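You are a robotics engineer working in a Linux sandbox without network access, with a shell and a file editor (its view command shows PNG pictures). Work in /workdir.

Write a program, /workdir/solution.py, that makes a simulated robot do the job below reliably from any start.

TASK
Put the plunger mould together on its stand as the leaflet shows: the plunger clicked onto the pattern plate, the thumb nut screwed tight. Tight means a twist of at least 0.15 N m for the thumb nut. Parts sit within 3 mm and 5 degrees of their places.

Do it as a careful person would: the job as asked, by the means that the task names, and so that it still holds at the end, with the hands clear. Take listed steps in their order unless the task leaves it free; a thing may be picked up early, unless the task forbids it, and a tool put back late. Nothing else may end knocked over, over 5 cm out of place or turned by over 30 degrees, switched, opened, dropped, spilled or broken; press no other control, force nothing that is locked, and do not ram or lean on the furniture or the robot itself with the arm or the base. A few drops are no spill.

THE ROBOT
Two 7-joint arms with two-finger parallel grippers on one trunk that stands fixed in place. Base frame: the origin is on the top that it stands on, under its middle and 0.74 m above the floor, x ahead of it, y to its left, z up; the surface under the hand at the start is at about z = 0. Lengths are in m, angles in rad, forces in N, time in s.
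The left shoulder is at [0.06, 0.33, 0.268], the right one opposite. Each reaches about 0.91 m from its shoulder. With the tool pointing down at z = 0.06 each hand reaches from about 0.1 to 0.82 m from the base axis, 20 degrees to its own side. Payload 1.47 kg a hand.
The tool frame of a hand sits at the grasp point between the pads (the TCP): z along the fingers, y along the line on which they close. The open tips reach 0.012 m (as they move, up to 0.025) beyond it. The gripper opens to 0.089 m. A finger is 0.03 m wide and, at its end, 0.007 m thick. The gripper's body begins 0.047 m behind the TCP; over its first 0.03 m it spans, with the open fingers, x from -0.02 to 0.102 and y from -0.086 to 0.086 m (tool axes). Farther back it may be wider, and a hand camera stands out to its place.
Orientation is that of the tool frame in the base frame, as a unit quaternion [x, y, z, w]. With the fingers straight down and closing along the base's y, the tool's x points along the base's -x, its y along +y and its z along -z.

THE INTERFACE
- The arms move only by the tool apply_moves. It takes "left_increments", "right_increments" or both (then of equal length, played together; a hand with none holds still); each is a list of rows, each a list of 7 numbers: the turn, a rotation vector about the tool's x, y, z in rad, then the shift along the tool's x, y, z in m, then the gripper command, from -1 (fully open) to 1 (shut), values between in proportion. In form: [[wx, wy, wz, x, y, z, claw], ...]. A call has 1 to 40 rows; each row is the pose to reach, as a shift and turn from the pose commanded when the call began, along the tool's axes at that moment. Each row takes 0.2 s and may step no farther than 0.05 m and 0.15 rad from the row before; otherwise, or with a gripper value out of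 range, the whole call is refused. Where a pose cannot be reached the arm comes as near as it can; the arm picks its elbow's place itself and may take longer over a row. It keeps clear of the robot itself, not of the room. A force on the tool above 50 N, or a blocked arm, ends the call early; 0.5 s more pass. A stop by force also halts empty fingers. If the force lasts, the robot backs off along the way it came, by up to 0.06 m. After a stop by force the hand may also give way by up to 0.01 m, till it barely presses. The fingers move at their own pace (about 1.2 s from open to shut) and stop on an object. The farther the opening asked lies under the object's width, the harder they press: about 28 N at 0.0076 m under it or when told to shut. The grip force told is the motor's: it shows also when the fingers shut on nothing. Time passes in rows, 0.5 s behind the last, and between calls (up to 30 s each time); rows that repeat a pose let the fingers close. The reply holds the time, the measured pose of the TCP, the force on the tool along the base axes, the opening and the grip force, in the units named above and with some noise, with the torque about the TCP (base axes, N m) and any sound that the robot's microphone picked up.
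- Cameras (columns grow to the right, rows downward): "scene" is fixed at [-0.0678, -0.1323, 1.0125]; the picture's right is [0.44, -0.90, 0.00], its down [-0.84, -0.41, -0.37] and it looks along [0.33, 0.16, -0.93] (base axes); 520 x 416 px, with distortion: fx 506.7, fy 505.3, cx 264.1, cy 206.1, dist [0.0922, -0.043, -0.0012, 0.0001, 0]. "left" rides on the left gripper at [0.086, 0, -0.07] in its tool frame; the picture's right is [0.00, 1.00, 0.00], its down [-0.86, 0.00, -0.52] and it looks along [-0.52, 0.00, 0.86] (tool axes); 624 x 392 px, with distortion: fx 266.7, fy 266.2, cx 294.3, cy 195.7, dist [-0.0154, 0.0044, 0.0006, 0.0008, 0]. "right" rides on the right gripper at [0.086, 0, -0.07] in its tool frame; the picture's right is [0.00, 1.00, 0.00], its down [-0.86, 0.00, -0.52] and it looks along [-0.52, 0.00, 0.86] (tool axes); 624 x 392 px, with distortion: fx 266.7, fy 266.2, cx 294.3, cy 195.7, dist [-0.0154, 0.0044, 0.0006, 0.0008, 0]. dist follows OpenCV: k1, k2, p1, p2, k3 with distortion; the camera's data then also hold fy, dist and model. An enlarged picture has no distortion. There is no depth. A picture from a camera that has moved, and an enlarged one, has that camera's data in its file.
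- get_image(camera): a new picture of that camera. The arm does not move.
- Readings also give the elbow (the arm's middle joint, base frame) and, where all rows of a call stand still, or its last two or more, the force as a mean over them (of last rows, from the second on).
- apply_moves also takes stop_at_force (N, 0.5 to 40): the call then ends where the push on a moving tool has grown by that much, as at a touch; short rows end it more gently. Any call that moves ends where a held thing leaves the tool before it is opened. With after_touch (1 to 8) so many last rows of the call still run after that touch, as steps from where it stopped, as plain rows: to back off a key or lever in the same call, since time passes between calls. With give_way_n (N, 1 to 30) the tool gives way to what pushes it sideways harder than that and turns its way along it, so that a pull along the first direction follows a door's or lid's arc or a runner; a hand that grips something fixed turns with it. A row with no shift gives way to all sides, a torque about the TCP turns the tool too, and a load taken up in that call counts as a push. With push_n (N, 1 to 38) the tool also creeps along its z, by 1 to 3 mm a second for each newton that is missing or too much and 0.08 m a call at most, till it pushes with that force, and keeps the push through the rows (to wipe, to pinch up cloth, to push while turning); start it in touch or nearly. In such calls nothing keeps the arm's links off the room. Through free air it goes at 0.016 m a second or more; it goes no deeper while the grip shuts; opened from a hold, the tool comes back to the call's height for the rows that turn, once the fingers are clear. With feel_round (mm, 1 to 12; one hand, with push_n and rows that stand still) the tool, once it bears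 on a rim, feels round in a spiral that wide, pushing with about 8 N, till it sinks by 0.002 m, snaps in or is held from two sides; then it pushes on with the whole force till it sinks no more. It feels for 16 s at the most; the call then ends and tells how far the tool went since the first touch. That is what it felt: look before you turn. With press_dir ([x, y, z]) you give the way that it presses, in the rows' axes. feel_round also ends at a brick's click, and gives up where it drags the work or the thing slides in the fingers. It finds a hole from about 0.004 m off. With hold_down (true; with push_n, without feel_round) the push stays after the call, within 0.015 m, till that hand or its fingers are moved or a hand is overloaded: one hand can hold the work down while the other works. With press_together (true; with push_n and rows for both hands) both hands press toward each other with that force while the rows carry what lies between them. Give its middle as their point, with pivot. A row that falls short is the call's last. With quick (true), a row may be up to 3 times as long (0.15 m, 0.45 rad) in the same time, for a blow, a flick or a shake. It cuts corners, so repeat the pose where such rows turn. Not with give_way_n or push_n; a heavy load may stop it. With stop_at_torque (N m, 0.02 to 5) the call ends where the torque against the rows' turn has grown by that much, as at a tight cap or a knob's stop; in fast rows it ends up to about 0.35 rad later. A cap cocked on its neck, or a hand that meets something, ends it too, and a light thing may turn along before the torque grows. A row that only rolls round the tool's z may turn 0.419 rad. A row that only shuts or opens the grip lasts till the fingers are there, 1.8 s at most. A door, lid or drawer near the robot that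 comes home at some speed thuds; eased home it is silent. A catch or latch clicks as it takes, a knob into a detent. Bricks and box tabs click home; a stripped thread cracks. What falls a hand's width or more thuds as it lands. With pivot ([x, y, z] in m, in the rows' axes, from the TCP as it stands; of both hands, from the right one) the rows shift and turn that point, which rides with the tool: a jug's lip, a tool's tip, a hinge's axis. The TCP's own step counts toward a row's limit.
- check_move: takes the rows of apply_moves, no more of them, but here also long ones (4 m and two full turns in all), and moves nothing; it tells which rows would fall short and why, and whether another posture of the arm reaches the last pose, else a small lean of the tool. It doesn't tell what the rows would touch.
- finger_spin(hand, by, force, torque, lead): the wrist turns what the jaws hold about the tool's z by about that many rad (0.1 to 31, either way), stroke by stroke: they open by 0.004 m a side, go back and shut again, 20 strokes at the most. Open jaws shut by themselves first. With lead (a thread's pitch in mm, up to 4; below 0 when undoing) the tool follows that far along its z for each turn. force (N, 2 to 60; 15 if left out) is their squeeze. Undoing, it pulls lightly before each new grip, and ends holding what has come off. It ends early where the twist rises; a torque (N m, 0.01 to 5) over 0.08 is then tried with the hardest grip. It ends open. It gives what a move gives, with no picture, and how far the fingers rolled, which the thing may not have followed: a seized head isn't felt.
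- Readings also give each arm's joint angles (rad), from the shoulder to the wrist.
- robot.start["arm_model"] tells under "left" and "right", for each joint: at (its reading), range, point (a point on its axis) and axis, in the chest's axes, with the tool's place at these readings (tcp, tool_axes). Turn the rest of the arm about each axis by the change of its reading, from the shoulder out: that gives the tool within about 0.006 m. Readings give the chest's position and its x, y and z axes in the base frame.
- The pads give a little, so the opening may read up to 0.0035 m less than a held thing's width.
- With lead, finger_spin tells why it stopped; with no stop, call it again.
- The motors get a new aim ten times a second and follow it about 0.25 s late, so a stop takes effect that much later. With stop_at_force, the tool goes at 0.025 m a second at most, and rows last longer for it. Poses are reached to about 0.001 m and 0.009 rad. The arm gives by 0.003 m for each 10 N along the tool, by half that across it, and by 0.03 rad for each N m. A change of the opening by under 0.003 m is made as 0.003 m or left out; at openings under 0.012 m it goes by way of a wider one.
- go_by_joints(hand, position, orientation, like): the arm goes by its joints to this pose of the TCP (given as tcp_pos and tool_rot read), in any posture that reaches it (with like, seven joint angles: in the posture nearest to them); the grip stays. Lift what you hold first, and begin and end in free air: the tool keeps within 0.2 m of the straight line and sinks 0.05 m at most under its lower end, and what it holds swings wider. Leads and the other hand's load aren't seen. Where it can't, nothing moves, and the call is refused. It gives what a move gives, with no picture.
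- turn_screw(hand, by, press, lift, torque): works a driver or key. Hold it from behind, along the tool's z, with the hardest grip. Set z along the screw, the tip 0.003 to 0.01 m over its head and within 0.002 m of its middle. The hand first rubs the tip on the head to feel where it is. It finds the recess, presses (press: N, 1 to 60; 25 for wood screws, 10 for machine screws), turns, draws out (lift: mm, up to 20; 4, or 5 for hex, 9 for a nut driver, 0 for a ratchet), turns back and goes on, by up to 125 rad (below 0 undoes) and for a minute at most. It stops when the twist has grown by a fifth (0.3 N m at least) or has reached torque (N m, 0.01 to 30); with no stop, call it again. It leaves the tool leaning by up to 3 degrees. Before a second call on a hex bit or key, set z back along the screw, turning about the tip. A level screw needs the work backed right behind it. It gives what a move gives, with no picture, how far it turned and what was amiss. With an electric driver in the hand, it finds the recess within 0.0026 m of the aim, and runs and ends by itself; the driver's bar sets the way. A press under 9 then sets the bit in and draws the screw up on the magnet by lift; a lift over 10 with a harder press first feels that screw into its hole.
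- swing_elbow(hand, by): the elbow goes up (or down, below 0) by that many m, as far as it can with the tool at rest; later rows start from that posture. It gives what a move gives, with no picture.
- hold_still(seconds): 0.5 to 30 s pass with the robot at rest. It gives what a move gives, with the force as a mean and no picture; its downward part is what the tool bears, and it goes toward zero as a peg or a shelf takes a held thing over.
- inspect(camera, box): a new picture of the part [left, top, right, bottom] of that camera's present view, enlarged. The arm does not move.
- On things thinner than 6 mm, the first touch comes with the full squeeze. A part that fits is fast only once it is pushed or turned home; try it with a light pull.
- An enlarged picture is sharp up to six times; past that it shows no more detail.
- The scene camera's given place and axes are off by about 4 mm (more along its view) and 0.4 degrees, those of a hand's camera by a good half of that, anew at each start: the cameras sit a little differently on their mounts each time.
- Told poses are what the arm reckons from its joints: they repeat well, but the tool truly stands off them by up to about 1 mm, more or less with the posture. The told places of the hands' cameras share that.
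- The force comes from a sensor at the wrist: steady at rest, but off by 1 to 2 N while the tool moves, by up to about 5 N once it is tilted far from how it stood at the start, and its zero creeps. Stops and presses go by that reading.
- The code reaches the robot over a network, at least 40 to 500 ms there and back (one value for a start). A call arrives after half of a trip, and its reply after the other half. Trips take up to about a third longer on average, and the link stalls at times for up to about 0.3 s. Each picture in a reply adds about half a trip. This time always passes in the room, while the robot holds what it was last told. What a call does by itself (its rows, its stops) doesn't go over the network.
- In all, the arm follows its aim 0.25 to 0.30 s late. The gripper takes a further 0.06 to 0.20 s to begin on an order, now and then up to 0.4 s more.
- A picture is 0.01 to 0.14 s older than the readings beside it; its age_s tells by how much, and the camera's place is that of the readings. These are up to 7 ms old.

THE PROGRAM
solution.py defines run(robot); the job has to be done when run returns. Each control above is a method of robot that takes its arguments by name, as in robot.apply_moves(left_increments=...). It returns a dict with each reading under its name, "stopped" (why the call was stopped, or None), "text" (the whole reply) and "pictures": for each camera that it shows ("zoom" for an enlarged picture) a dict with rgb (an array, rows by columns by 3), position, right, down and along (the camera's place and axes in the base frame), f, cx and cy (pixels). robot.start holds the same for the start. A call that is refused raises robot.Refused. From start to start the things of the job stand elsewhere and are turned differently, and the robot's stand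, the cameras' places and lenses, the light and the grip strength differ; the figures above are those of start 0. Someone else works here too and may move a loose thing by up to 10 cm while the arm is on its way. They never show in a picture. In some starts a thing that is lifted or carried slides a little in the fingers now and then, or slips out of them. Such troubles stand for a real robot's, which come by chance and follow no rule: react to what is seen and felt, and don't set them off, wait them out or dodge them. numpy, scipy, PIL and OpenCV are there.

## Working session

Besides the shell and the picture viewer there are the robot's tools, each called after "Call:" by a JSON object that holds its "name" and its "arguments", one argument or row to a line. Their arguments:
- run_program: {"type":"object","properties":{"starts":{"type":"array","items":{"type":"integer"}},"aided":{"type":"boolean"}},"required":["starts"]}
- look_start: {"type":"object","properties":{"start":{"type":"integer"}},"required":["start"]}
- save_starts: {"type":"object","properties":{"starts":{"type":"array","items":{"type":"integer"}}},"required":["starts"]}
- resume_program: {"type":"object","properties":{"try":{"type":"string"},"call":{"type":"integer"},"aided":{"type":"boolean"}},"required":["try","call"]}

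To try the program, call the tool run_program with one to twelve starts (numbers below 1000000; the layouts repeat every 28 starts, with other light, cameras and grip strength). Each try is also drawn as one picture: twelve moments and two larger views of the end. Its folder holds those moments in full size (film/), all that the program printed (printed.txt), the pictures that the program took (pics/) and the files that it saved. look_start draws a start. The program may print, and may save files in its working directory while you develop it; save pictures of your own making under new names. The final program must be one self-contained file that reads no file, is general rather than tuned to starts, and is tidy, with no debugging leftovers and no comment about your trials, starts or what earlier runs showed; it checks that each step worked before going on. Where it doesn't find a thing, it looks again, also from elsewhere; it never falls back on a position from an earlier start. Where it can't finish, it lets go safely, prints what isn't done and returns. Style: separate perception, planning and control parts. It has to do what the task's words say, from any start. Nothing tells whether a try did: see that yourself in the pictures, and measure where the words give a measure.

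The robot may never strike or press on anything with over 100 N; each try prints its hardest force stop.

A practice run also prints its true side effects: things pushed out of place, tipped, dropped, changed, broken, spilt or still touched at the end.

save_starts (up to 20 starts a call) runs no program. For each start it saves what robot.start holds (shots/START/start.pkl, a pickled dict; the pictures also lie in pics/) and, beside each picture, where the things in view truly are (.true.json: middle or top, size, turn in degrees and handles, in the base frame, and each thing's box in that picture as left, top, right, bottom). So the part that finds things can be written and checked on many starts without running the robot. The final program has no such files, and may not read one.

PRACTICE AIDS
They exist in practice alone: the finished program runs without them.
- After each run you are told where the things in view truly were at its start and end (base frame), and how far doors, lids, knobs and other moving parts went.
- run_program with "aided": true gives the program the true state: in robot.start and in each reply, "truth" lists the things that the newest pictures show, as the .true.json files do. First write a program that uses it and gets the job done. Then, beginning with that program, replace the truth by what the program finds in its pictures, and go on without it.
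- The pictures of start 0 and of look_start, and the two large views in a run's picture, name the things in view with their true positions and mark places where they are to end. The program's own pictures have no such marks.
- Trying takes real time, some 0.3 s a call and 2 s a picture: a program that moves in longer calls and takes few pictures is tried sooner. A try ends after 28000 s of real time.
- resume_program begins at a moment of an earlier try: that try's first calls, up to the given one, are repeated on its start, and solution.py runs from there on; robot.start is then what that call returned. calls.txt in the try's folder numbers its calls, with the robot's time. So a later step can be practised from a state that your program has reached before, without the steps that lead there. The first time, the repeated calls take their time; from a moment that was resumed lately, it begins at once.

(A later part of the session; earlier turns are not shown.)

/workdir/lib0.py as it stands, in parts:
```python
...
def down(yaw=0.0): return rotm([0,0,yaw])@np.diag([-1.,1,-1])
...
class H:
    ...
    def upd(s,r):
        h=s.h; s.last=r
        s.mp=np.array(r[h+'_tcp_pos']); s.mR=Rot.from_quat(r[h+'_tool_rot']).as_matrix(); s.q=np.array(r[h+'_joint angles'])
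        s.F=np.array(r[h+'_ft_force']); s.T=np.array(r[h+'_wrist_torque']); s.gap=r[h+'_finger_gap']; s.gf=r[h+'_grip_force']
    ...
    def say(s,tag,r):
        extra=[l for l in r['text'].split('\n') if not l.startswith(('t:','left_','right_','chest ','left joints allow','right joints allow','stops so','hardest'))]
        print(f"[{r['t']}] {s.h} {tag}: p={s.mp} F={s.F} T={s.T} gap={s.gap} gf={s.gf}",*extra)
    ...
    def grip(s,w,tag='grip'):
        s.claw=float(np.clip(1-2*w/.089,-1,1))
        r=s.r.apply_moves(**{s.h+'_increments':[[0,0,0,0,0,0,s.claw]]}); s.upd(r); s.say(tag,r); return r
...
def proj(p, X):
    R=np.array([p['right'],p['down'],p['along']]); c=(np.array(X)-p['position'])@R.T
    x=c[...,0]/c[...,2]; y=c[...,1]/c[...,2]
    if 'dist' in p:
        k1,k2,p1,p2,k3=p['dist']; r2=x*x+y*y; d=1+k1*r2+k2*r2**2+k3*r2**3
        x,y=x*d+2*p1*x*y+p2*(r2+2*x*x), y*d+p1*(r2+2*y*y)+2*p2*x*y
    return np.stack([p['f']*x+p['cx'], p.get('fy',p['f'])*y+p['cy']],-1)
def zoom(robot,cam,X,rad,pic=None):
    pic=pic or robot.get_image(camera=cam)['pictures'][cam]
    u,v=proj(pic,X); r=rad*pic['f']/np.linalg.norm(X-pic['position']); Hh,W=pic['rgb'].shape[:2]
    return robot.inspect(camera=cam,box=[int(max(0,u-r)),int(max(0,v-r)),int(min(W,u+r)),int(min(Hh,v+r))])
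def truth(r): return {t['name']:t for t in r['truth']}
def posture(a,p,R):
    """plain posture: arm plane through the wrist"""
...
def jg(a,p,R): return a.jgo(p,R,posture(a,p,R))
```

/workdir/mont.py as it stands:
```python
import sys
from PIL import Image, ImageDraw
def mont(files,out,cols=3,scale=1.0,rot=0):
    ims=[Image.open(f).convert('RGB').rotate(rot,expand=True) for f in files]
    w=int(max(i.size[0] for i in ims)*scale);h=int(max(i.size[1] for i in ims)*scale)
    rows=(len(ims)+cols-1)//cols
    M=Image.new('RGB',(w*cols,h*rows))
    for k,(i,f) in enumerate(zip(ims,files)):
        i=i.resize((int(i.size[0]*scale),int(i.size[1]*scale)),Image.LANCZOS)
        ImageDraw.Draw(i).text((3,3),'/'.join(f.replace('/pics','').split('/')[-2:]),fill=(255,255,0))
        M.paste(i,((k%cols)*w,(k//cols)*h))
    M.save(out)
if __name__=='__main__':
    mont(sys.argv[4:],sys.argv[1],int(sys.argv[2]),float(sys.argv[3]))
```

View /workdir/v/a.png

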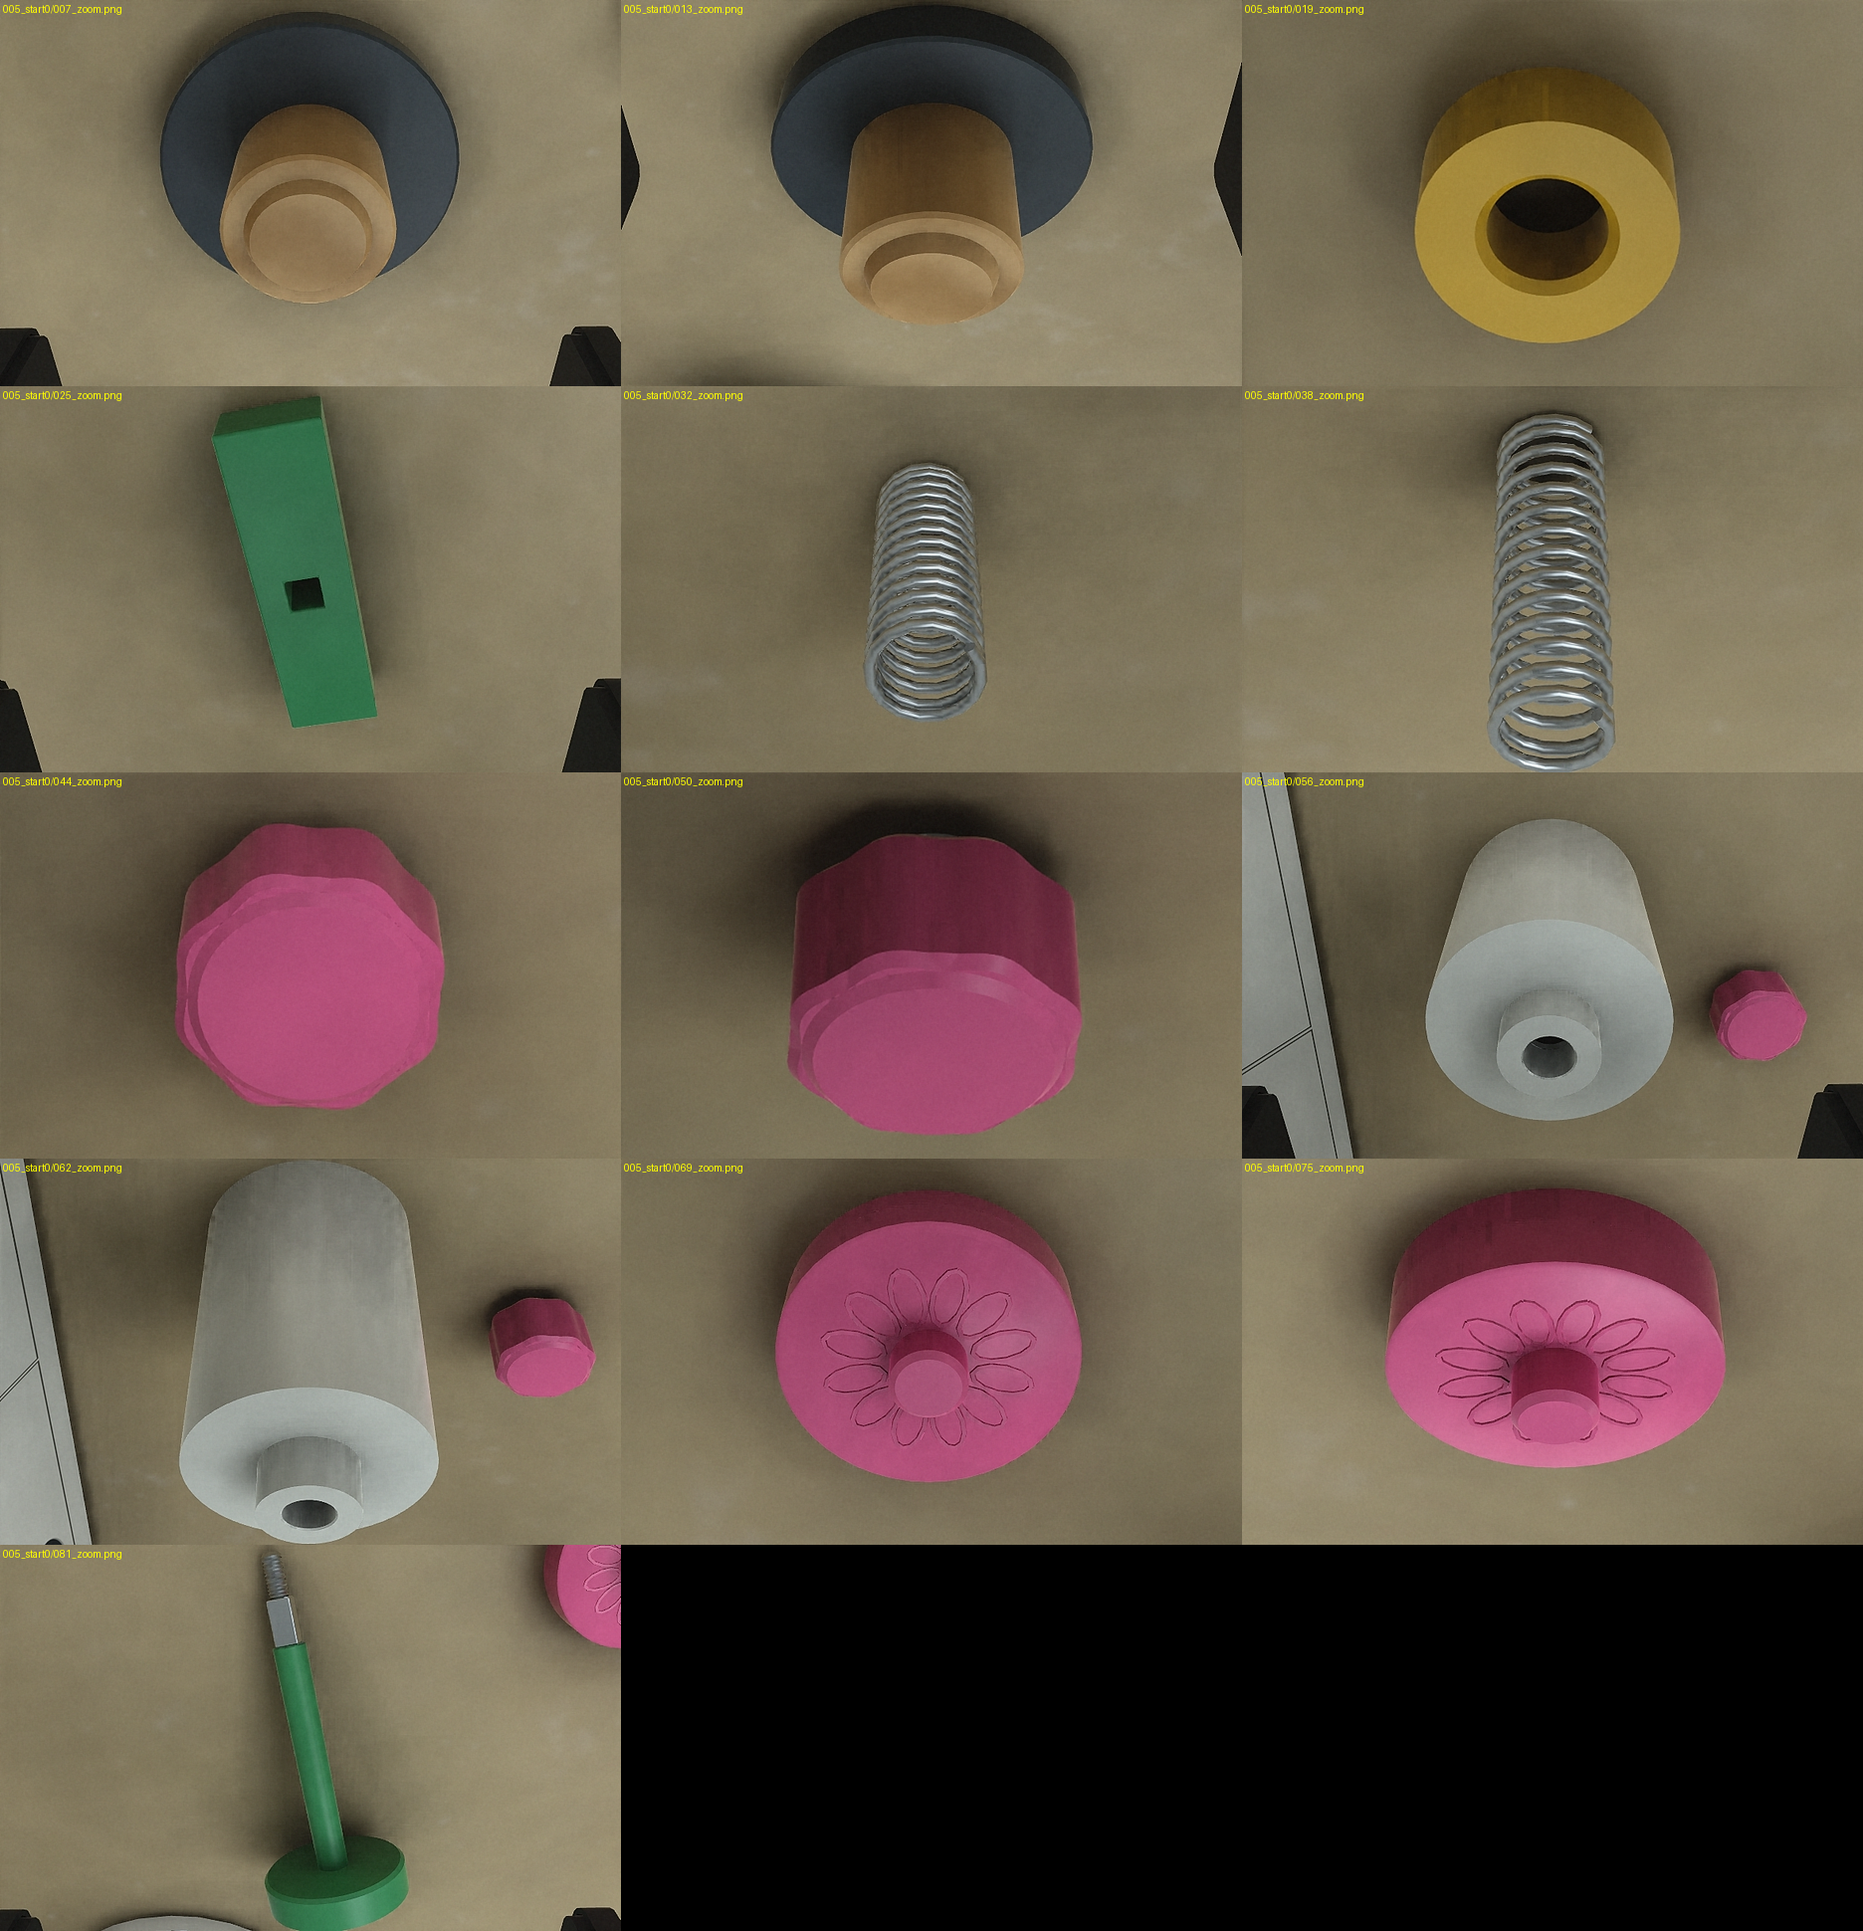

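```bash
cd /workdir; cat > meas.py <<'EOF'
from lib0 import *
import json
from scipy.optimize import least_squares
def load(f):
    p={k:(np.array(v) if isinstance(v,list) else v) for k,v in json.load(open(f[:-4]+'.json')).items()}; p['rgb']=cv2.imread(f)[...,::-1].copy(); return p
if __name__=='__main__':
  th=np.linspace(0,2*np.pi,720)
  def ext(p,x,y,z,r):
    uv=proj(p,np.c_[x+r*np.cos(th),y+r*np.sin(th),z+0*th]); return np.array([uv[:,0].min(),uv[:,0].max(),uv[:,1].min(),uv[:,1].max()])
  def go(name,n,off,xy,circs,fixed):
    p=load(f'runs/005_start0/pics/{n}_zoom.png'); o=np.array([off[0],off[0],off[1],off[1]])
    def res(v):
        r=[]
        for i,(nm,e) in enumerate(circs.items()):
            d=ext(p,v[0],v[1],v[2+2*i],v[3+2*i])-(np.array(e,float)-o); r+=list(d[~np.isnan(d)])
            if nm in fixed: 
                z,rr=fixed[nm]
                if z is not None: r.append((v[2+2*i]-z)*1e4)
                if rr is not None: r.append((v[3+2*i]-rr)*1e4)
        return r
    s=least_squares(res,[*xy]+[.02,.02]*len(circs),x_scale=.001)
    print(name,(s.x[:2]-xy)*1e3,'rms %.1f'%np.sqrt(np.mean(s.fun**2)),{k:(round(float(s.x[2+2*i]*1e3),1),round(float(s.x[3+2*i]*2e3),1)) for i,k in enumerate(circs)})
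  N=np.nan
  go('stand','013',(624,0),(.204,-.061),dict(bot=[N,N,5,N],rim=[775,1098,36,N],postb=[856,1017,103,N],post=[844,1029,212,N],bossb=[869,1004,233,N],boss=[875,998,254,325]),dict(bot=(0,.045),rim=(None,.045),boss=(.052,None)))
  go('stand','007',(0,0),(.204,-.061),dict(bot=[N,N,11,N],rim=[161,461,24,N],post=[221,398,155,304],bossb=[245,374,179,N],boss=[251,368,195,293]),dict(bot=(0,.045),rim=(None,.045),boss=(.052,None)))
  go('collar','019',(1248,0),(.251,-.164),dict(bot=[N,N,68,N],top=[1422,1688,121,344],ch=[1482,1627,176,297],hole=[1494,1616,179,282]),dict(bot=(0,.012),top=(.010,None)))
  go('barrel','056',(1248,776),(.435,.006),dict(bot=[N,N,823,N],top=[1433,1681,924,1125],neck=[1504,1609,1020,1104],hole=[1529,1585,1041,1083]),dict(bot=(0,.0275),neck=(.074,None)))
  go('barrel','062',(0,1164),(.435,.006),dict(bot=[N,N,1166,N],top=[180,441,1394,N],neck=[256,365,1492,1551],hole=[283,339,1507,1535]),dict(bot=(0,.0275),neck=(.074,None)))
  go('plate','075',(1248,1164),(.133,.096),dict(bot=[N,N,1193,N],top=[1393,1733,1268,1474],stud=[1518,1607,1396,N],studt=[1525,1600,1408,1451]),dict(bot=(0,.0235),top=(None,.0235)))
  go('plate','069',(624,1164),(.133,.096),dict(bot=[N,N,1196,N],top=[780,1086,1227,1488],studt=[899,966,1366,1424]),dict(bot=(0,.0235),top=(None,.0235)))
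  go('spring','038',(1248,388),(.371,-.149),dict(bot=[1504,1612,416,N],top=[1495,1623,695,775],tin=[1506,1612,706,766]),dict(bot=(0,None),top=(.045,None)))
  go('nut','050',(624,776),(.37,.041),dict(top=[817,1067,992,1137],lobe=[792,1087,953,N],bot=[799,1078,836,N]),dict(top=(.019,None)))
  def ray(p,u,v): return p['right']*(u-p['cx'])/p['f']+p['down']*(v-p['cy'])/p['f']+p['along']
  def onz(p,u,v,z): d=ray(p,u,v); return p['position']+d*(z-p['position'][2])/d[2]
  p=load('runs/005_start0/pics/025_zoom.png')
  for pts in ([(214,440),(325,420),(379,719),(294,731)],[(286,585),(322,579),(327,610),(292,615)]):
    X=np.array([onz(p,u,v-388,.014) for u,v in pts]); print(np.linalg.norm(X-np.roll(X,1,0),axis=1)*1e3, X.mean(0))
EOF
python3 meas.py; python3 mont.py v/a.png 2 1.5 runs/005_start0/pics/081_zoom.png runs/005_start0/pics/090_zoom.png
```

```text
stand [-1.2561  0.6634] rms 0.4 {'bot': (0.0, 89.9), 'rim': (12.8, 90.1), 'postb': (13.7, 45.1), 'post': (46.9, 45.0), 'bossb': (47.9, 32.7), 'boss': (52.0, 29.1)}
stand [-0.0851  1.0767] rms 0.2 {'bot': (-0.0, 90.0), 'rim': (13.7, 90.0), 'post': (46.9, 45.1), 'bossb': (47.5, 32.9), 'boss': (52.0, 29.1)}
collar [-1.0636  0.8525] rms 0.2 {'bot': (0.0, 24.0), 'top': (10.0, 24.1), 'ch': (10.1, 13.1), 'hole': (9.1, 11.2)}
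barrel [1.0692 0.4277] rms 0.5 {'bot': (-0.0, 55.1), 'top': (63.8, 55.1), 'neck': (74.0, 22.2), 'hole': (73.7, 11.6)}
barrel [0.4084 1.083 ] rms 0.5 {'bot': (-0.0, 55.0), 'top': (64.2, 55.4), 'neck': (74.0, 22.2), 'hole': (73.9, 11.2)}
plate [-1.0539  0.1042] rms 0.4 {'bot': (0.0, 47.0), 'top': (12.0, 47.1), 'stud': (18.4, 12.0), 'studt': (19.4, 10.0)}
plate [-0.2933  0.7068] rms 0.4 {'bot': (0.0, 47.0), 'top': (11.7, 47.1), 'studt': (19.6, 10.1)}
spring [ 0.3142 -0.4771] rms 2.4 {'bot': (0.3, 15.4), 'top': (44.6, 15.9), 'tin': (44.4, 12.8)}
nut [-0.2121  0.1713] rms 1.6 {'top': (19.0, 22.5), 'lobe': (17.0, 27.1), 'bot': (4.6, 27.0)}
[79.3437 22.0505 79.2145 21.8297] [ 0.2218 -0.2759  0.014 ]
[8.2033 8.1038 8.3867 8.0595] [ 0.2216 -0.2758  0.014 ]
```

View /workdir/v/a.png

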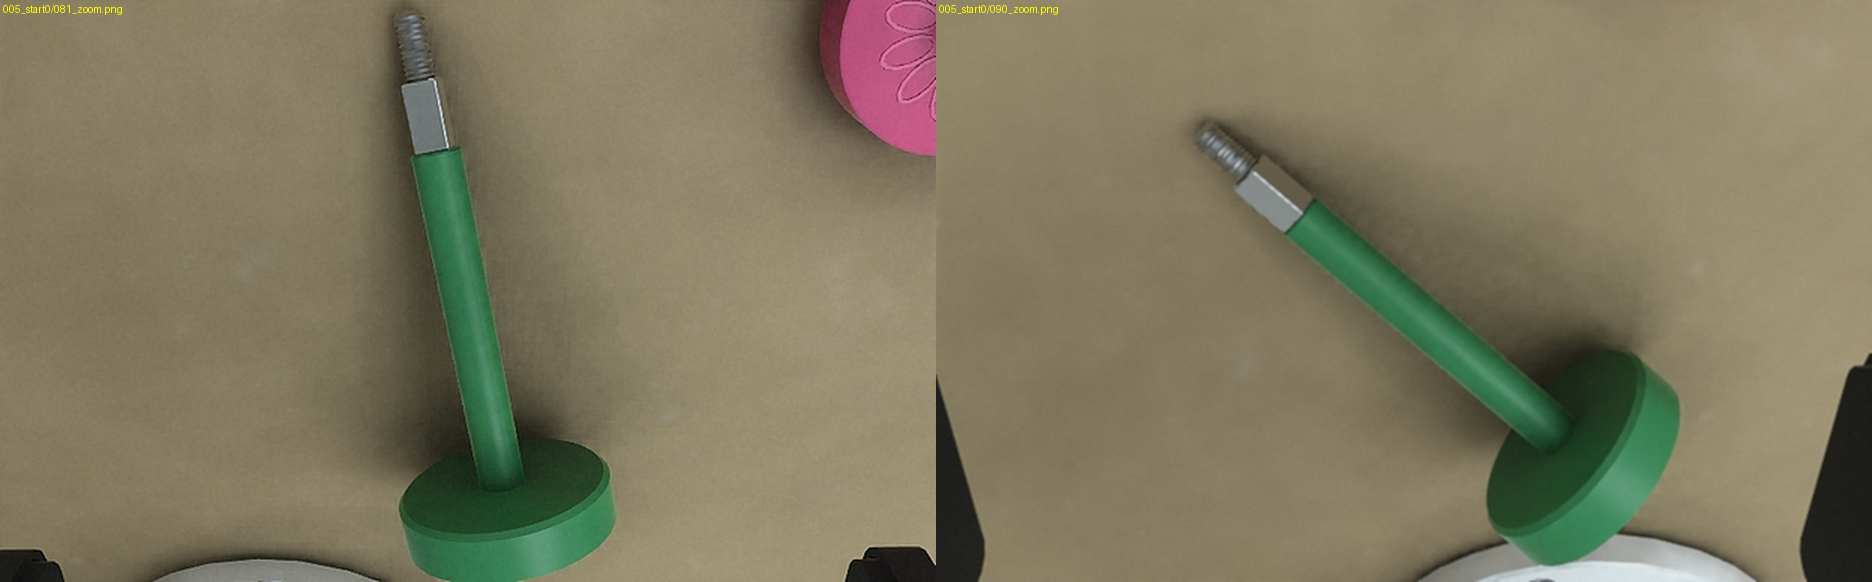

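```bash
cd /workdir; python3 - <<'EOF'
from meas import *
def ray(p,u,v): return p['right']*(u-p['cx'])/p['f']+p['down']*(v-p['cy'])/p['f']+p['along']
def onz(p,u,v,z): d=ray(p,u,v); return p['position']+d*(z-p['position'][2])/d[2]
p=load('runs/005_start0/pics/081_zoom.png')
a=onz(p,408/1.5,16/1.5,.003); b=onz(p,500/1.5,476/1.5,.0225); print(a,b,np.degrees(np.arctan2(*(a-b)[1::-1])),np.linalg.norm(a-b))
for u,v,z in ((436,157,.008),(419,85,.005)): print(np.linalg.norm(onz(p,u/1.5,v/1.5,z)-a))
print(np.linalg.norm(onz(p,405/1.5,100/1.5,.009)-onz(p,437/1.5,96/1.5,.009)),np.linalg.norm(onz(p,440/1.5,300/1.5,.015)-onz(p,489/1.5,292/1.5,.015)))
EOF
cat >> lib0.py <<'EOF'
def ext(g): return .012+np.sqrt(.055**2-(g/2-.0089)**2)-.042
def tell(robot,*names):
    r=robot.get_image(camera='scene'); T=truth(r)
    for n in T:
        if any(k in n for k in names): print('   TRUE',n,T[n]['centre'],T[n]['yaw'],T[n]['tilt'])
    return T
EOF
cat > exp.py <<'EOF'
def run(robot):
    L,R=H(robot,'left'),H(robot,'right')
    T=truth(robot.start); C={n:np.array(t['centre']) for n,t in T.items()}
    jg(L,[0.42,0.36,0.30],down())
    S=C['mould stand']; c=C['pattern plate']; a=R; Y=down(np.pi)
    jg(a,[c[0],c[1],.12],Y); a.grip(.065); a.go([c[0],c[1],.026]); a.grip(0)
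    a.go([c[0],c[1],.12]); zoom(robot,'right',a.p+[0,0,-.02],.04); a.go([S[0],S[1],.12]); a.go([S[0],S[1],.082])
    a.go([S[0],S[1],.068],step=.002,stop_at_force=4,tag='plate down'); a.grip(.065); a.go([S[0],S[1],.14]); zoom(robot,'right',S+[0,0,.03],.04)
    tell(robot,'plate','stand')
    c=C['plunger']; az=np.radians(-24); h=np.array([np.cos(az),np.sin(az),0]); u=h*np.cos(np.radians(12))+[0,0,-np.sin(np.radians(12))]
    th=np.radians(55); z=-h*np.sin(th)+[0,0,-np.cos(th)]; x=-h*np.cos(th)+[0,0,np.sin(th)]; G=np.c_[x,np.cross(z,x),z]
    low=c+u*(-.003); low[2]=.003; p=low-z*.025+x*.015
    a.go([.25,0,.2]); jg(a,p+[0,0,.12],G); a.grip(.04); a.go(p+[0,0,.03]); zoom(robot,'right',c,.07); a.go(p,stop_at_force=5,tag='down'); a.grip(0); p=a.p.copy()
    a.go(p+[0,0,.12]); zoom(robot,'right',c+[0,0,.12],.07)
    foot=G.T@(c-u*.055-p); ul=G.T@u
    tilt=np.radians(47); best=None
    az=np.radians(-100); h=np.array([np.cos(az),np.sin(az),0])
    z=-h*np.sin(tilt)+[0,0,-np.cos(tilt)]; x=h*np.cos(tilt)+[0,0,-np.sin(tilt)]; G2=np.c_[x,np.cross(z,x),z]; print(G2@ul)
    spot=np.array([.28,.18,0]); p2=spot-G2@foot; print(p2)
    a.go(a.p+[0.05,0,.08]); jg(a,p2+[0,0,.12],G2); tell(robot,'plunger'); robot.get_image(camera='right')
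    a.go(p2+[0,0,.01]); a.go(p2+[0,0,-.004],step=.002,stop_at_force=3,tag='stand it'); tell(robot,'plunger'); a.grip(.04); a.go(a.p-G2[:,2]*.07); a.go(a.p+[0,0,.08])
    c=np.array(tell(robot,'plunger')['plunger']['centre'])
    jg(a,[c[0],c[1],.2],Y); a.go([c[0],c[1],.15]); zoom(robot,'right',c+[0,0,.045],.015); zoom(robot,'right',c,.06)
    a.go([c[0],c[1],.085]); a.grip(0); a.go([c[0],c[1],.19]); a.go([S[0],S[1],.19]); a.go([S[0],S[1],.158]); zoom(robot,'right',S+[0,0,.05],.05)
    a.go([S[0],S[1],.14],step=.002,stop_at_force=4,tag='touch')
    a.go(a.p,hold=10,push_n=12,tag='push12'); a.go(a.p,hold=10,push_n=20,tag='push20');  a.go(a.p,hold=10,push_n=30,tag='push30')
    tell(robot,'plunger','plate','stand'); a.grip(.04); a.go([S[0],S[1],.22]); zoom(robot,'right',S+[0,0,.08],.07);tell(robot,'plunger','plate','stand')
EOF
cat lib0.py exp.py > solution.py
```

```text
[0.1949 0.1786 0.003 ] [0.109  0.2185 0.0225] -24.904041828416588 0.09672185633103061
0.026390508076871485
0.01252462625823835
0.006134797836216911 0.010244784868040308
```

Call:
{"name": "run_program", "arguments": {
  "starts": [0],
  "aided": true
}}

```text
start 0: the program crashed; ended at 49 s after 29 calls; force stops 0; side effects: pm plunger is still touched; picture: runs/006_start0/film.png
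truly, at the start (base frame, m): mould stand middle [0.204, -0.061, 0.026], turned -71.0 degrees; pattern plate middle [0.133, 0.096, 0.01], turned 44.0 degrees; mould barrel middle [0.435, 0.006, 0.037], turned -175.0 degrees; coil spring middle [0.371, -0.149, 0.023], turned -141.0 degrees; spring collar middle [0.251, -0.164, 0.005], turned 29.0 degrees; cross handle middle [0.221, -0.277, 0.007], turned -170.0 degrees; plunger middle [0.146, 0.2, 0.014], turned -114.0 degrees; thumb nut middle [0.37, 0.041, 0.01], turned 131.0 degrees; peg block middle [0.33, -0.21, 0.014], turned -90.0 degrees; leaflet middle [0.606, 0.039, 0.133], turned -93.0 degrees
truly, at the end (base frame, m): mould stand middle [0.204, -0.061, 0.026], turned -71.0 degrees; pattern plate middle [0.204, -0.06, 0.058], turned 45.0 degrees; mould barrel middle [0.435, 0.006, 0.037], turned -175.0 degrees; coil spring middle [0.371, -0.149, 0.023], turned -141.0 degrees; spring collar middle [0.251, -0.164, 0.005], turned 29.0 degrees; cross handle middle [0.221, -0.277, 0.007], turned -170.0 degrees; plunger middle [0.197, 0.201, 0.214], turned -113.0 degrees; thumb nut middle [0.37, 0.041, 0.01], turned 131.0 degrees; leaflet middle [0.606, 0.039, 0.133], turned -93.0 degrees
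[7.3] left jgo: p=[0.4195 0.3598 0.2997] F=[ 0.  -0.3  0. ] T=[0.05 0.   0.  ] gap=0.0889 gf=0.1
[12.6] right jgo: p=[0.1325 0.0958 0.1192] F=[0.1 0.  0.3] T=[-0.01  0.02  0.01] gap=0.0889 gf=0.0
[14.0] right grip: p=[0.1326 0.096  0.1195] F=[0.1 0.1 0.1] T=[-0.01  0.02  0.01] gap=0.0647 gf=0.0
[17.8] right grip: p=[0.1331 0.0959 0.0264] F=[-0.1 -0.3  0.5] T=[ 0.02 -0.01  0.01] gap=0.0468 gf=27.1
[25.4] right plate down: p=[ 0.2041 -0.0607  0.077 ] F=[-0.1 -0.1  0.8] T=[-0.04  0.    0.01] gap=0.0464 gf=26.3 stopped in row 5 (right hand): the force on the tool changed by as much as was asked; the commanded pose now lies on the row's line, as far along as the tool got
[26.8] right grip: p=[ 0.2041 -0.0607  0.0769] F=[0.  0.  0.1] T=[-0.01  0.    0.01] gap=0.0644 gf=0.1
   TRUE mould stand [0.204, -0.061, 0.026] -71.0 0
   TRUE pattern plate [0.204, -0.06, 0.058] 45.0 0
[36.0] right jgo: p=[0.1536 0.1963 0.1496] F=[-1.  -0.4  0.4] T=[ 0.   -0.12 -0.1 ] gap=0.0644 gf=0.1
[37.8] right grip: p=[0.1536 0.1962 0.1497] F=[-1.1 -0.4  0.4] T=[ 0.   -0.13 -0.1 ] gap=0.0398 gf=0.0
[42.2] right down: p=[0.154  0.1964 0.0294] F=[-1.  -0.5  0.4] T=[ 0.02 -0.13 -0.09] gap=0.0398 gf=0.1
[43.9] right grip: p=[0.1539 0.1962 0.0292] F=[-1.  -0.4  0.3] T=[ 0.03 -0.11 -0.09] gap=0.0101 gf=28.4
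[-0. -0.  1.]
[0.2771 0.1634 0.0604]
Traceback (most recent call last):
  File "solution.py", line 103, in run
    a.go(a.p+[0.05,0,.08]); jg(a,p2+[0,0,.12],G2); tell(robot,'plunger'); robot.get_image(camera='right')
                            ~~^^^^^^^^^^^^^^^^^^^
  File "solution.py", line 77, in jg
    def jg(a,p,R): return a.jgo(p,R,posture(a,p,R))
                          ~~~~~^^^^^^^^^^^^^^^^^^^^
  File "solution.py", line 53, in jgo
    r=s.r.go_by_joints(hand=s.h,position=[float(x) for x in p],orientation=Rot.from_matrix(R).as_quat().tolist(),**kw); s.upd(r)
Refused: it found no way there; nothing moved
```

```bash
cd /workdir; tail -4 runs/006_start0/calls.txt; python3 - <<'EOF'
s=open('exp.py').read()
i=s.index("    jg(L,"); j=s.index("    tilt=np.radians(47)")
new='''    a=R; Y=down(np.pi); S=np.array([.204,-.061,.026]); foot=None
    c=np.array([.146,.2,.014]); az=np.radians(-24); h=np.array([np.cos(az),np.sin(az),0]); u=h*np.cos(np.radians(12))+[0,0,-np.sin(np.radians(12))]
    G=a.R; p=np.array([0.1539,0.1962,0.0292]); foot=G.T@(c-u*.055-p); ul=G.T@u; a.claw=1.; print(a.q)
'''
s=s[:i]+new+s[j:]
s=s.replace("    T=truth(robot.start); C={n:np.array(t['centre']) for n,t in T.items()}\n","")
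s=s.replace("a.go(a.p+[0.05,0,.08]); jg(a,p2+[0,0,.12],G2);","print(posture(a,p2+[0,0,.12],G2)); a.go([.28,.12,.22],down(np.radians(156))); print(a.q); a.go(p2+[0,0,.12],G2); print(a.q);")
s=s.replace("np.radians(-100)","np.radians(-120+180+120)")
open('exp.py','w').write(s)
EOF
cat lib0.py exp.py > solution.py
```

```text
25 45.7 s apply_moves
26 46.0 s get_image
27 46.4 s inspect
28 48.2 s apply_moves
```

Call:
{"name": "resume_program", "arguments": {
  "try": "runs/006_start0",
  "call": 28,
  "aided": true
}}

```text
start 0: the program ran to its end; ended at 101 s after 34 calls; force stops 0; side effects: none; picture: runs/007_start0/film.png
truly, at the start (base frame, m): mould stand middle [0.204, -0.061, 0.026], turned -71.0 degrees; pattern plate middle [0.133, 0.096, 0.01], turned 44.0 degrees; mould barrel middle [0.435, 0.006, 0.037], turned -175.0 degrees; coil spring middle [0.371, -0.149, 0.023], turned -141.0 degrees; spring collar middle [0.251, -0.164, 0.005], turned 29.0 degrees; cross handle middle [0.221, -0.277, 0.007], turned -170.0 degrees; plunger middle [0.146, 0.2, 0.014], turned -114.0 degrees; thumb nut middle [0.37, 0.041, 0.01], turned 131.0 degrees; peg block middle [0.33, -0.21, 0.014], turned -90.0 degrees; leaflet middle [0.606, 0.039, 0.133], turned -93.0 degrees
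truly, at the end (base frame, m): mould stand middle [0.204, -0.061, 0.026], turned -71.0 degrees; pattern plate middle [0.204, -0.059, 0.058], turned 45.0 degrees; mould barrel middle [0.435, 0.006, 0.037], turned -175.0 degrees; coil spring middle [0.371, -0.149, 0.023], turned -141.0 degrees; spring collar middle [0.251, -0.164, 0.005], turned 29.0 degrees; cross handle middle [0.221, -0.277, 0.007], turned -170.0 degrees; plunger middle [0.204, -0.059, 0.115], turned -44.0 degrees; thumb nut middle [0.37, 0.041, 0.01], turned 131.0 degrees; peg block middle [0.33, -0.21, 0.014], turned -90.0 degrees; leaflet middle [0.606, 0.039, 0.133], turned -93.0 degrees
[ 0.904  0.368  0.059  1.77   0.935  1.384 -2.133]
[-0.0009  0.0032  1.    ]
[0.2633 0.1799 0.0604]
[ 1.504   0.284  -0.044   1.9816 -0.982   1.0433 -1.082 ]
[ 0.873  0.113  0.255  1.93  -0.035  1.101  1.557]
[-0.363 -0.876  1.6    2.288  0.766  0.457  3.061]
   TRUE plunger [0.281, 0.172, 0.186] -51.0 19
[63.6] right stand it: p=[0.2752 0.1308 0.1028] F=[-0.5 -0.1 -0.2] T=[ 0.01 -0.06  0.01] gap=0.0101 gf=28.2 right hand out of reach, approached as far as the arm can: row 3 (row 3: the arm would meet the robot's body; short by 0.003 m and 0.0 rad)
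   TRUE plunger [0.288, 0.141, 0.095] -52.0 19
[65.6] right grip: p=[0.2752 0.1308 0.1028] F=[-0.5  0.   0.4] T=[ 0.   -0.08 -0.01] gap=0.0398 gf=0.3
   TRUE plunger [0.298, 0.124, 0.055] -44.0 0
[72.1] right jgo: p=[0.2986 0.1239 0.1995] F=[-0.1  0.1  0.1] T=[-0.03 -0.02  0.01] gap=0.0398 gf=0.0
[78.2] right grip: p=[0.2979 0.1241 0.0853] F=[ 0.  -0.1  0.2] T=[-0.02 -0.01  0.01] gap=0.0101 gf=28.2
[86.5] right touch: p=[ 0.2041 -0.061   0.1462] F=[-0.1  0.1  0.5] T=[-0.04  0.    0.  ] gap=0.0101 gf=27.9 stopped in row 8 (right hand): the force on the tool changed by as much as was asked; the commanded pose now lies on the row's line, as far along as the tool got
[89.6] right push12: p=[ 0.205  -0.0596  0.146 ] F=[-2.  -2.1 12.5] T=[-0.26  0.16  0.  ] gap=0.0101 gf=27.7
[92.6] right push20: p=[ 0.205  -0.0593  0.1449] F=[-2.9 -5.2 19.6] T=[-0.35  0.2   0.03] gap=0.0101 gf=28.0 heard: snap
[95.6] right push30: p=[ 0.2055 -0.0584  0.1423] F=[-2.  -8.7 29.3] T=[-0.56  0.08  0.04] gap=0.0101 gf=27.9
   TRUE mould stand [0.204, -0.061, 0.026] -71.0 0
   TRUE pattern plate [0.204, -0.059, 0.058] 44.0 0
   TRUE plunger [0.205, -0.058, 0.115] -44.0 1
[98.5] right grip: p=[ 0.2053 -0.0588  0.1423] F=[0.  0.2 0.2] T=[-0.02 -0.01  0.01] gap=0.0398 gf=0.0
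   TRUE mould stand [0.204, -0.061, 0.026] -71.0 0
   TRUE pattern plate [0.204, -0.059, 0.058] 45.0 0
   TRUE plunger [0.204, -0.059, 0.115] -44.0 0
```

```bash
cd /workdir; python3 mont.py v/a.png 3 .9 $(ls runs/006_start0/pics/*zoom.png | tail -2)  $(ls runs/007_start0/pics/*zoom.png | tail -4); tail -2 runs/007_start0/calls.txt
cat > exp.py <<'EOF'
def run(robot):
    L,R=H(robot,'left'),H(robot,'right'); a=R; Y=down(np.pi)
    S=np.array([.204,-.0595,0]); 
    def tilted(az,t):
        h=np.array([np.cos(az),np.sin(az),0]); z=-h*np.sin(t)+[0,0,-np.cos(t)]; x=h*np.cos(t)+[0,0,-np.sin(t)]; return np.c_[x,np.cross(z,x),z]
    def guarded(p,f=3,tag=''): a.go(p,step=.004,stop_at_force=f,tag=tag)
    c=np.array([.435,.006,.047]); G=tilted(np.radians(-90),np.radians(35)); p=c-G[:,2]*.010
    a.go([.3,-.06,.25]); a.go(p+[0,0,.16],G); a.grip(.08); a.go(p); a.grip(0); d=a.mp-[.435,.006,0]
    a.go(p+[0,0,.2]); G2=tilted(np.radians(-20),np.radians(35)); d=G2@G.T@d; a.go(S+d+[0,0,.2],G2); print(a.q)
    a.go(S+d+[0,0,.176]); robot.get_image(camera='right');
    a.go(S+d+[0,0,.120],step=.01,stop_at_force=3,tag='barrel a'); robot.get_image(camera='right');
    guarded(S+d+[0,0,.05],tag='barrel b'); print(a.p-d)
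    guarded(S+d+[0,0,.005],tag='barrel c'); print(a.p-d)
    robot.get_image(camera='right'); tell(robot,'barrel','plunger','plate','stand')
    a.grip(.08); a.go(a.p-G2[:,2]*.08); a.go(a.p+[0,0,.12]); tell(robot,'barrel','plunger','plate','stand')
    for n,c,zg,w,zb in (('spring',[.371,-.149],.053,.04,.088),('collar',[.251,-.164],.027,.045,.133)):
        a.go([*c,.25],Y); a.grip(w); a.go([*c,zg]); a.grip(0); a.go([*c,.25]); zoom(robot,'right',a.p+[0,0,-.03],.04)
        a.go(S+[0,0,.25]); a.go(S+[0,0,.176+zg]); robot.get_image(camera='right'); guarded(S+[0,0,zb+zg-.005],tag=n); print(a.p[2]-zg)
        a.grip(w); a.go(S+[0,0,.25]); tell(robot,n,'plunger')
    a.go(S+[0,0,.21]); zoom(robot,'right',S+[0,0,.15],.025)
EOF
cat lib0.py exp.py > solution.py
```

```text
61 100.7 s inspect
62 101.1 s get_image
```

View /workdir/v/a.png

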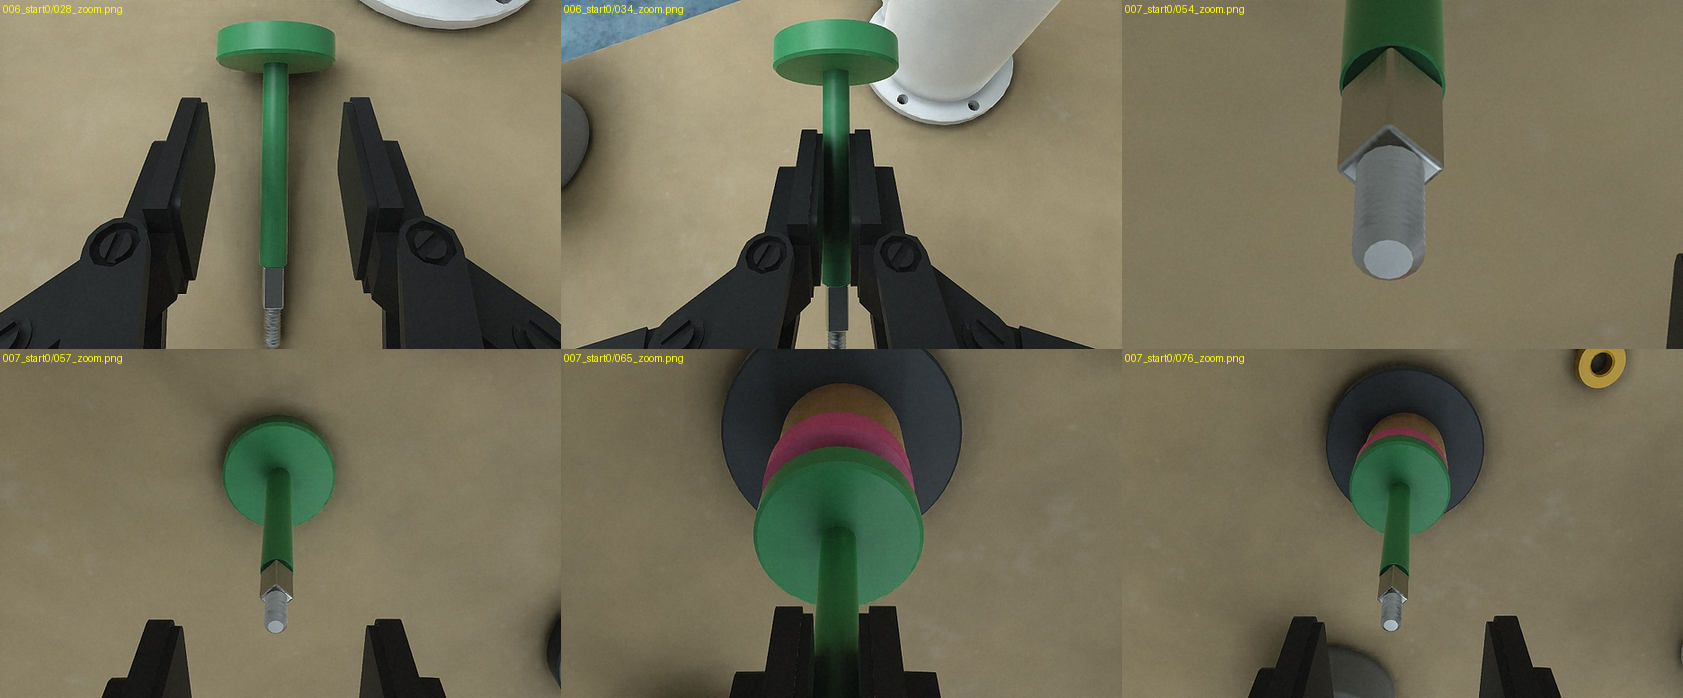

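Call:
{"name": "resume_program", "arguments": {
  "try": "runs/007_start0",
  "call": 62,
  "aided": true
}}

```text
start 0: the program ran to its end; ended at 181 s after 50 calls; force stops 0; side effects: none; picture: runs/008_start0/film.png
truly, at the start (base frame, m): mould stand middle [0.204, -0.061, 0.026], turned -71.0 degrees; pattern plate middle [0.133, 0.096, 0.01], turned 44.0 degrees; mould barrel middle [0.435, 0.006, 0.037], turned -175.0 degrees; coil spring middle [0.371, -0.149, 0.023], turned -141.0 degrees; spring collar middle [0.251, -0.164, 0.005], turned 29.0 degrees; cross handle middle [0.221, -0.277, 0.007], turned -170.0 degrees; plunger middle [0.146, 0.2, 0.014], turned -114.0 degrees; thumb nut middle [0.37, 0.041, 0.01], turned 131.0 degrees; peg block middle [0.33, -0.21, 0.014], turned -90.0 degrees; leaflet middle [0.606, 0.039, 0.133], turned -93.0 degrees
truly, at the end (base frame, m): mould stand middle [0.204, -0.061, 0.026], turned -71.0 degrees; mould barrel middle [0.204, -0.059, 0.051], turned -103.0 degrees; coil spring middle [0.204, -0.059, 0.111], turned -142.0 degrees; spring collar middle [0.205, -0.059, 0.138], turned 30.0 degrees; cross handle middle [0.221, -0.277, 0.007], turned -170.0 degrees; plunger middle [0.204, -0.059, 0.115], turned -44.0 degrees; thumb nut middle [0.37, 0.041, 0.01], turned 131.0 degrees; peg block middle [0.33, -0.21, 0.014], turned -90.0 degrees; leaflet middle [0.606, 0.039, 0.133], turned -93.0 degrees
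] T=[ 0.   -0.17 -0.08] gap=0.055 gf=27.3
[ 0.93  -0.37  -0.229  2.381  0.452  1.457  0.949]
[122.2] right barrel a: p=[ 0.209  -0.0614  0.1738] F=[-0.6 -0.2 -0.2] T=[-0.01 -0.09 -0.02] gap=0.0542 gf=26.6
[127.3] right barrel b: p=[ 0.2095 -0.0608  0.1044] F=[-0.6 -0.3 -0.3] T=[ 0.   -0.09 -0.02] gap=0.0542 gf=26.4
[ 0.2043 -0.0588  0.05  ]
[130.4] right barrel c: p=[ 0.2095 -0.0621  0.0685] F=[-1.  -0.2  1. ] T=[-0.03 -0.11 -0.03] gap=0.0542 gf=26.5 stopped in row 12 (right hand): the force on the tool changed by as much as was asked; the commanded pose now lies on the row's line, as far along as the tool got
[ 0.2043 -0.0601  0.0141]
   TRUE mould stand [0.204, -0.061, 0.026] -71.0 0
   TRUE mould barrel [0.205, -0.06, 0.051] -103.0 0
   TRUE plunger [0.205, -0.059, 0.115] -44.0 0
[132.7] right grip: p=[ 0.2095 -0.0621  0.0684] F=[-0.6  0.   0.1] T=[-0.02 -0.07 -0.01] gap=0.0796 gf=0.0
   TRUE mould stand [0.204, -0.061, 0.026] -71.0 0
   TRUE mould barrel [0.204, -0.06, 0.051] -103.0 0
   TRUE plunger [0.205, -0.059, 0.115] -44.0 0
[139.8] right grip: p=[ 0.3707 -0.1495  0.251 ] F=[0.1 0.1 0. ] T=[-0.03  0.02  0.  ] gap=0.0398 gf=0.0
[143.7] right grip: p=[ 0.3704 -0.1497  0.053 ] F=[-0.1  0.   0.4] T=[-0.01  0.    0.  ] gap=0.0152 gf=27.9
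[156.2] right spring: p=[ 0.204  -0.0591  0.1408] F=[0.1 0.1 0.7] T=[-0.02  0.02  0.01] gap=0.0152 gf=28.1 stopped in row 24 (right hand): the force on the tool changed by as much as was asked; the commanded pose now lies on the row's line, as far along as the tool got
0.08780000000000002
[157.6] right grip: p=[ 0.2039 -0.0591  0.1408] F=[0.1 0.  0.1] T=[-0.01  0.04  0.01] gap=0.0398 gf=0.1
   TRUE coil spring [0.204, -0.059, 0.111] -142.0 0
   TRUE spring collar [0.251, -0.164, 0.005] 29.0 0
   TRUE plunger [0.204, -0.059, 0.115] -44.0 0
[162.6] right grip: p=[ 0.2504 -0.1647  0.2494] F=[0.1 0.1 0.3] T=[-0.02  0.02  0.01] gap=0.0445 gf=0.0
[166.6] right grip: p=[ 0.2509 -0.1645  0.0269] F=[0.1 0.3 0.1] T=[-0.06  0.01  0.01] gap=0.0242 gf=28.2
[176.0] right collar: p=[ 0.204  -0.0595  0.1693] F=[0.3 0.1 0.2] T=[-0.02  0.02  0.01] gap=0.0242 gf=28.0 stopped in row 10 (right hand): the force on the tool changed by as much as was asked; the commanded pose now lies on the row's line, as far along as the tool got
0.1423
[177.4] right grip: p=[ 0.204  -0.0595  0.1693] F=[ 0.1  0.  -0.1] T=[-0.01  0.01  0.01] gap=0.0449 gf=0.0
   TRUE spring collar [0.205, -0.059, 0.138] 30.0 0
   TRUE plunger [0.204, -0.059, 0.115] -44.0 0
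```

```bash
cd /workdir; tail -1 runs/008_start0/calls.txt
cat > exp.py <<'EOF'
def run(robot):
    L,R=H(robot,'left'),H(robot,'right'); a=R; Y=down(np.pi)
    S=np.array([.204,-.0595,0]); 
    def guarded(p,f=3,tag=''): a.go(p,step=.004,stop_at_force=f,tag=tag)
    c=[.221,-.277]; zg=.027
    a.go([*c,.25],down(np.radians(190))); a.grip(.045); a.go([*c,zg]); a.grip(0); a.go([*c,.25]); zoom(robot,'right',a.p+[0,0,-.03],.04)
    a.go(S+[0,0,.25],down(np.radians(136))); a.go(S+[0,0,.176+zg]); zoom(robot,'right',a.p+[0,0,-.03],.04); guarded(S+[0,0,.139+zg],tag='handle'); print(a.p[2]-zg)
    a.grip(.045); a.go(S+[0,0,.25]); tell(robot,'handle','plunger')
    a.go(S+[0,0,.21]); zoom(robot,'right',S+[0,0,.15],.025)
    c=[.37,.041]; zg=.030
    a.go([*c,.25],Y); a.go([*c,zg]); a.grip(0); a.go([*c,.25]); zoom(robot,'right',a.p+[0,0,-.03],.04)
    a.go(S+[0,0,.25]); a.go(S+[0,0,.176+zg]); guarded(S+[0,0,.155+zg],tag='nut'); print(a.p[2]-zg, a.q)
    tell(robot,'handle','plunger','nut')
    for k in range(3):
        r=robot.finger_spin(hand='right',by=12,force=15,torque=.2,lead=1.0); a.upd(r); a.say('spin',r); print(a.q)
        tell(robot,'handle','plunger','nut','stand')
    a.p,a.R=a.mp,a.mR; a.claw=0
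    a.go(a.p+[0,0,.04]); zoom(robot,'right',S+[0,0,.15],.04)
EOF
cat lib0.py exp.py > solution.py
```

```text
112 181.1 s inspect
```

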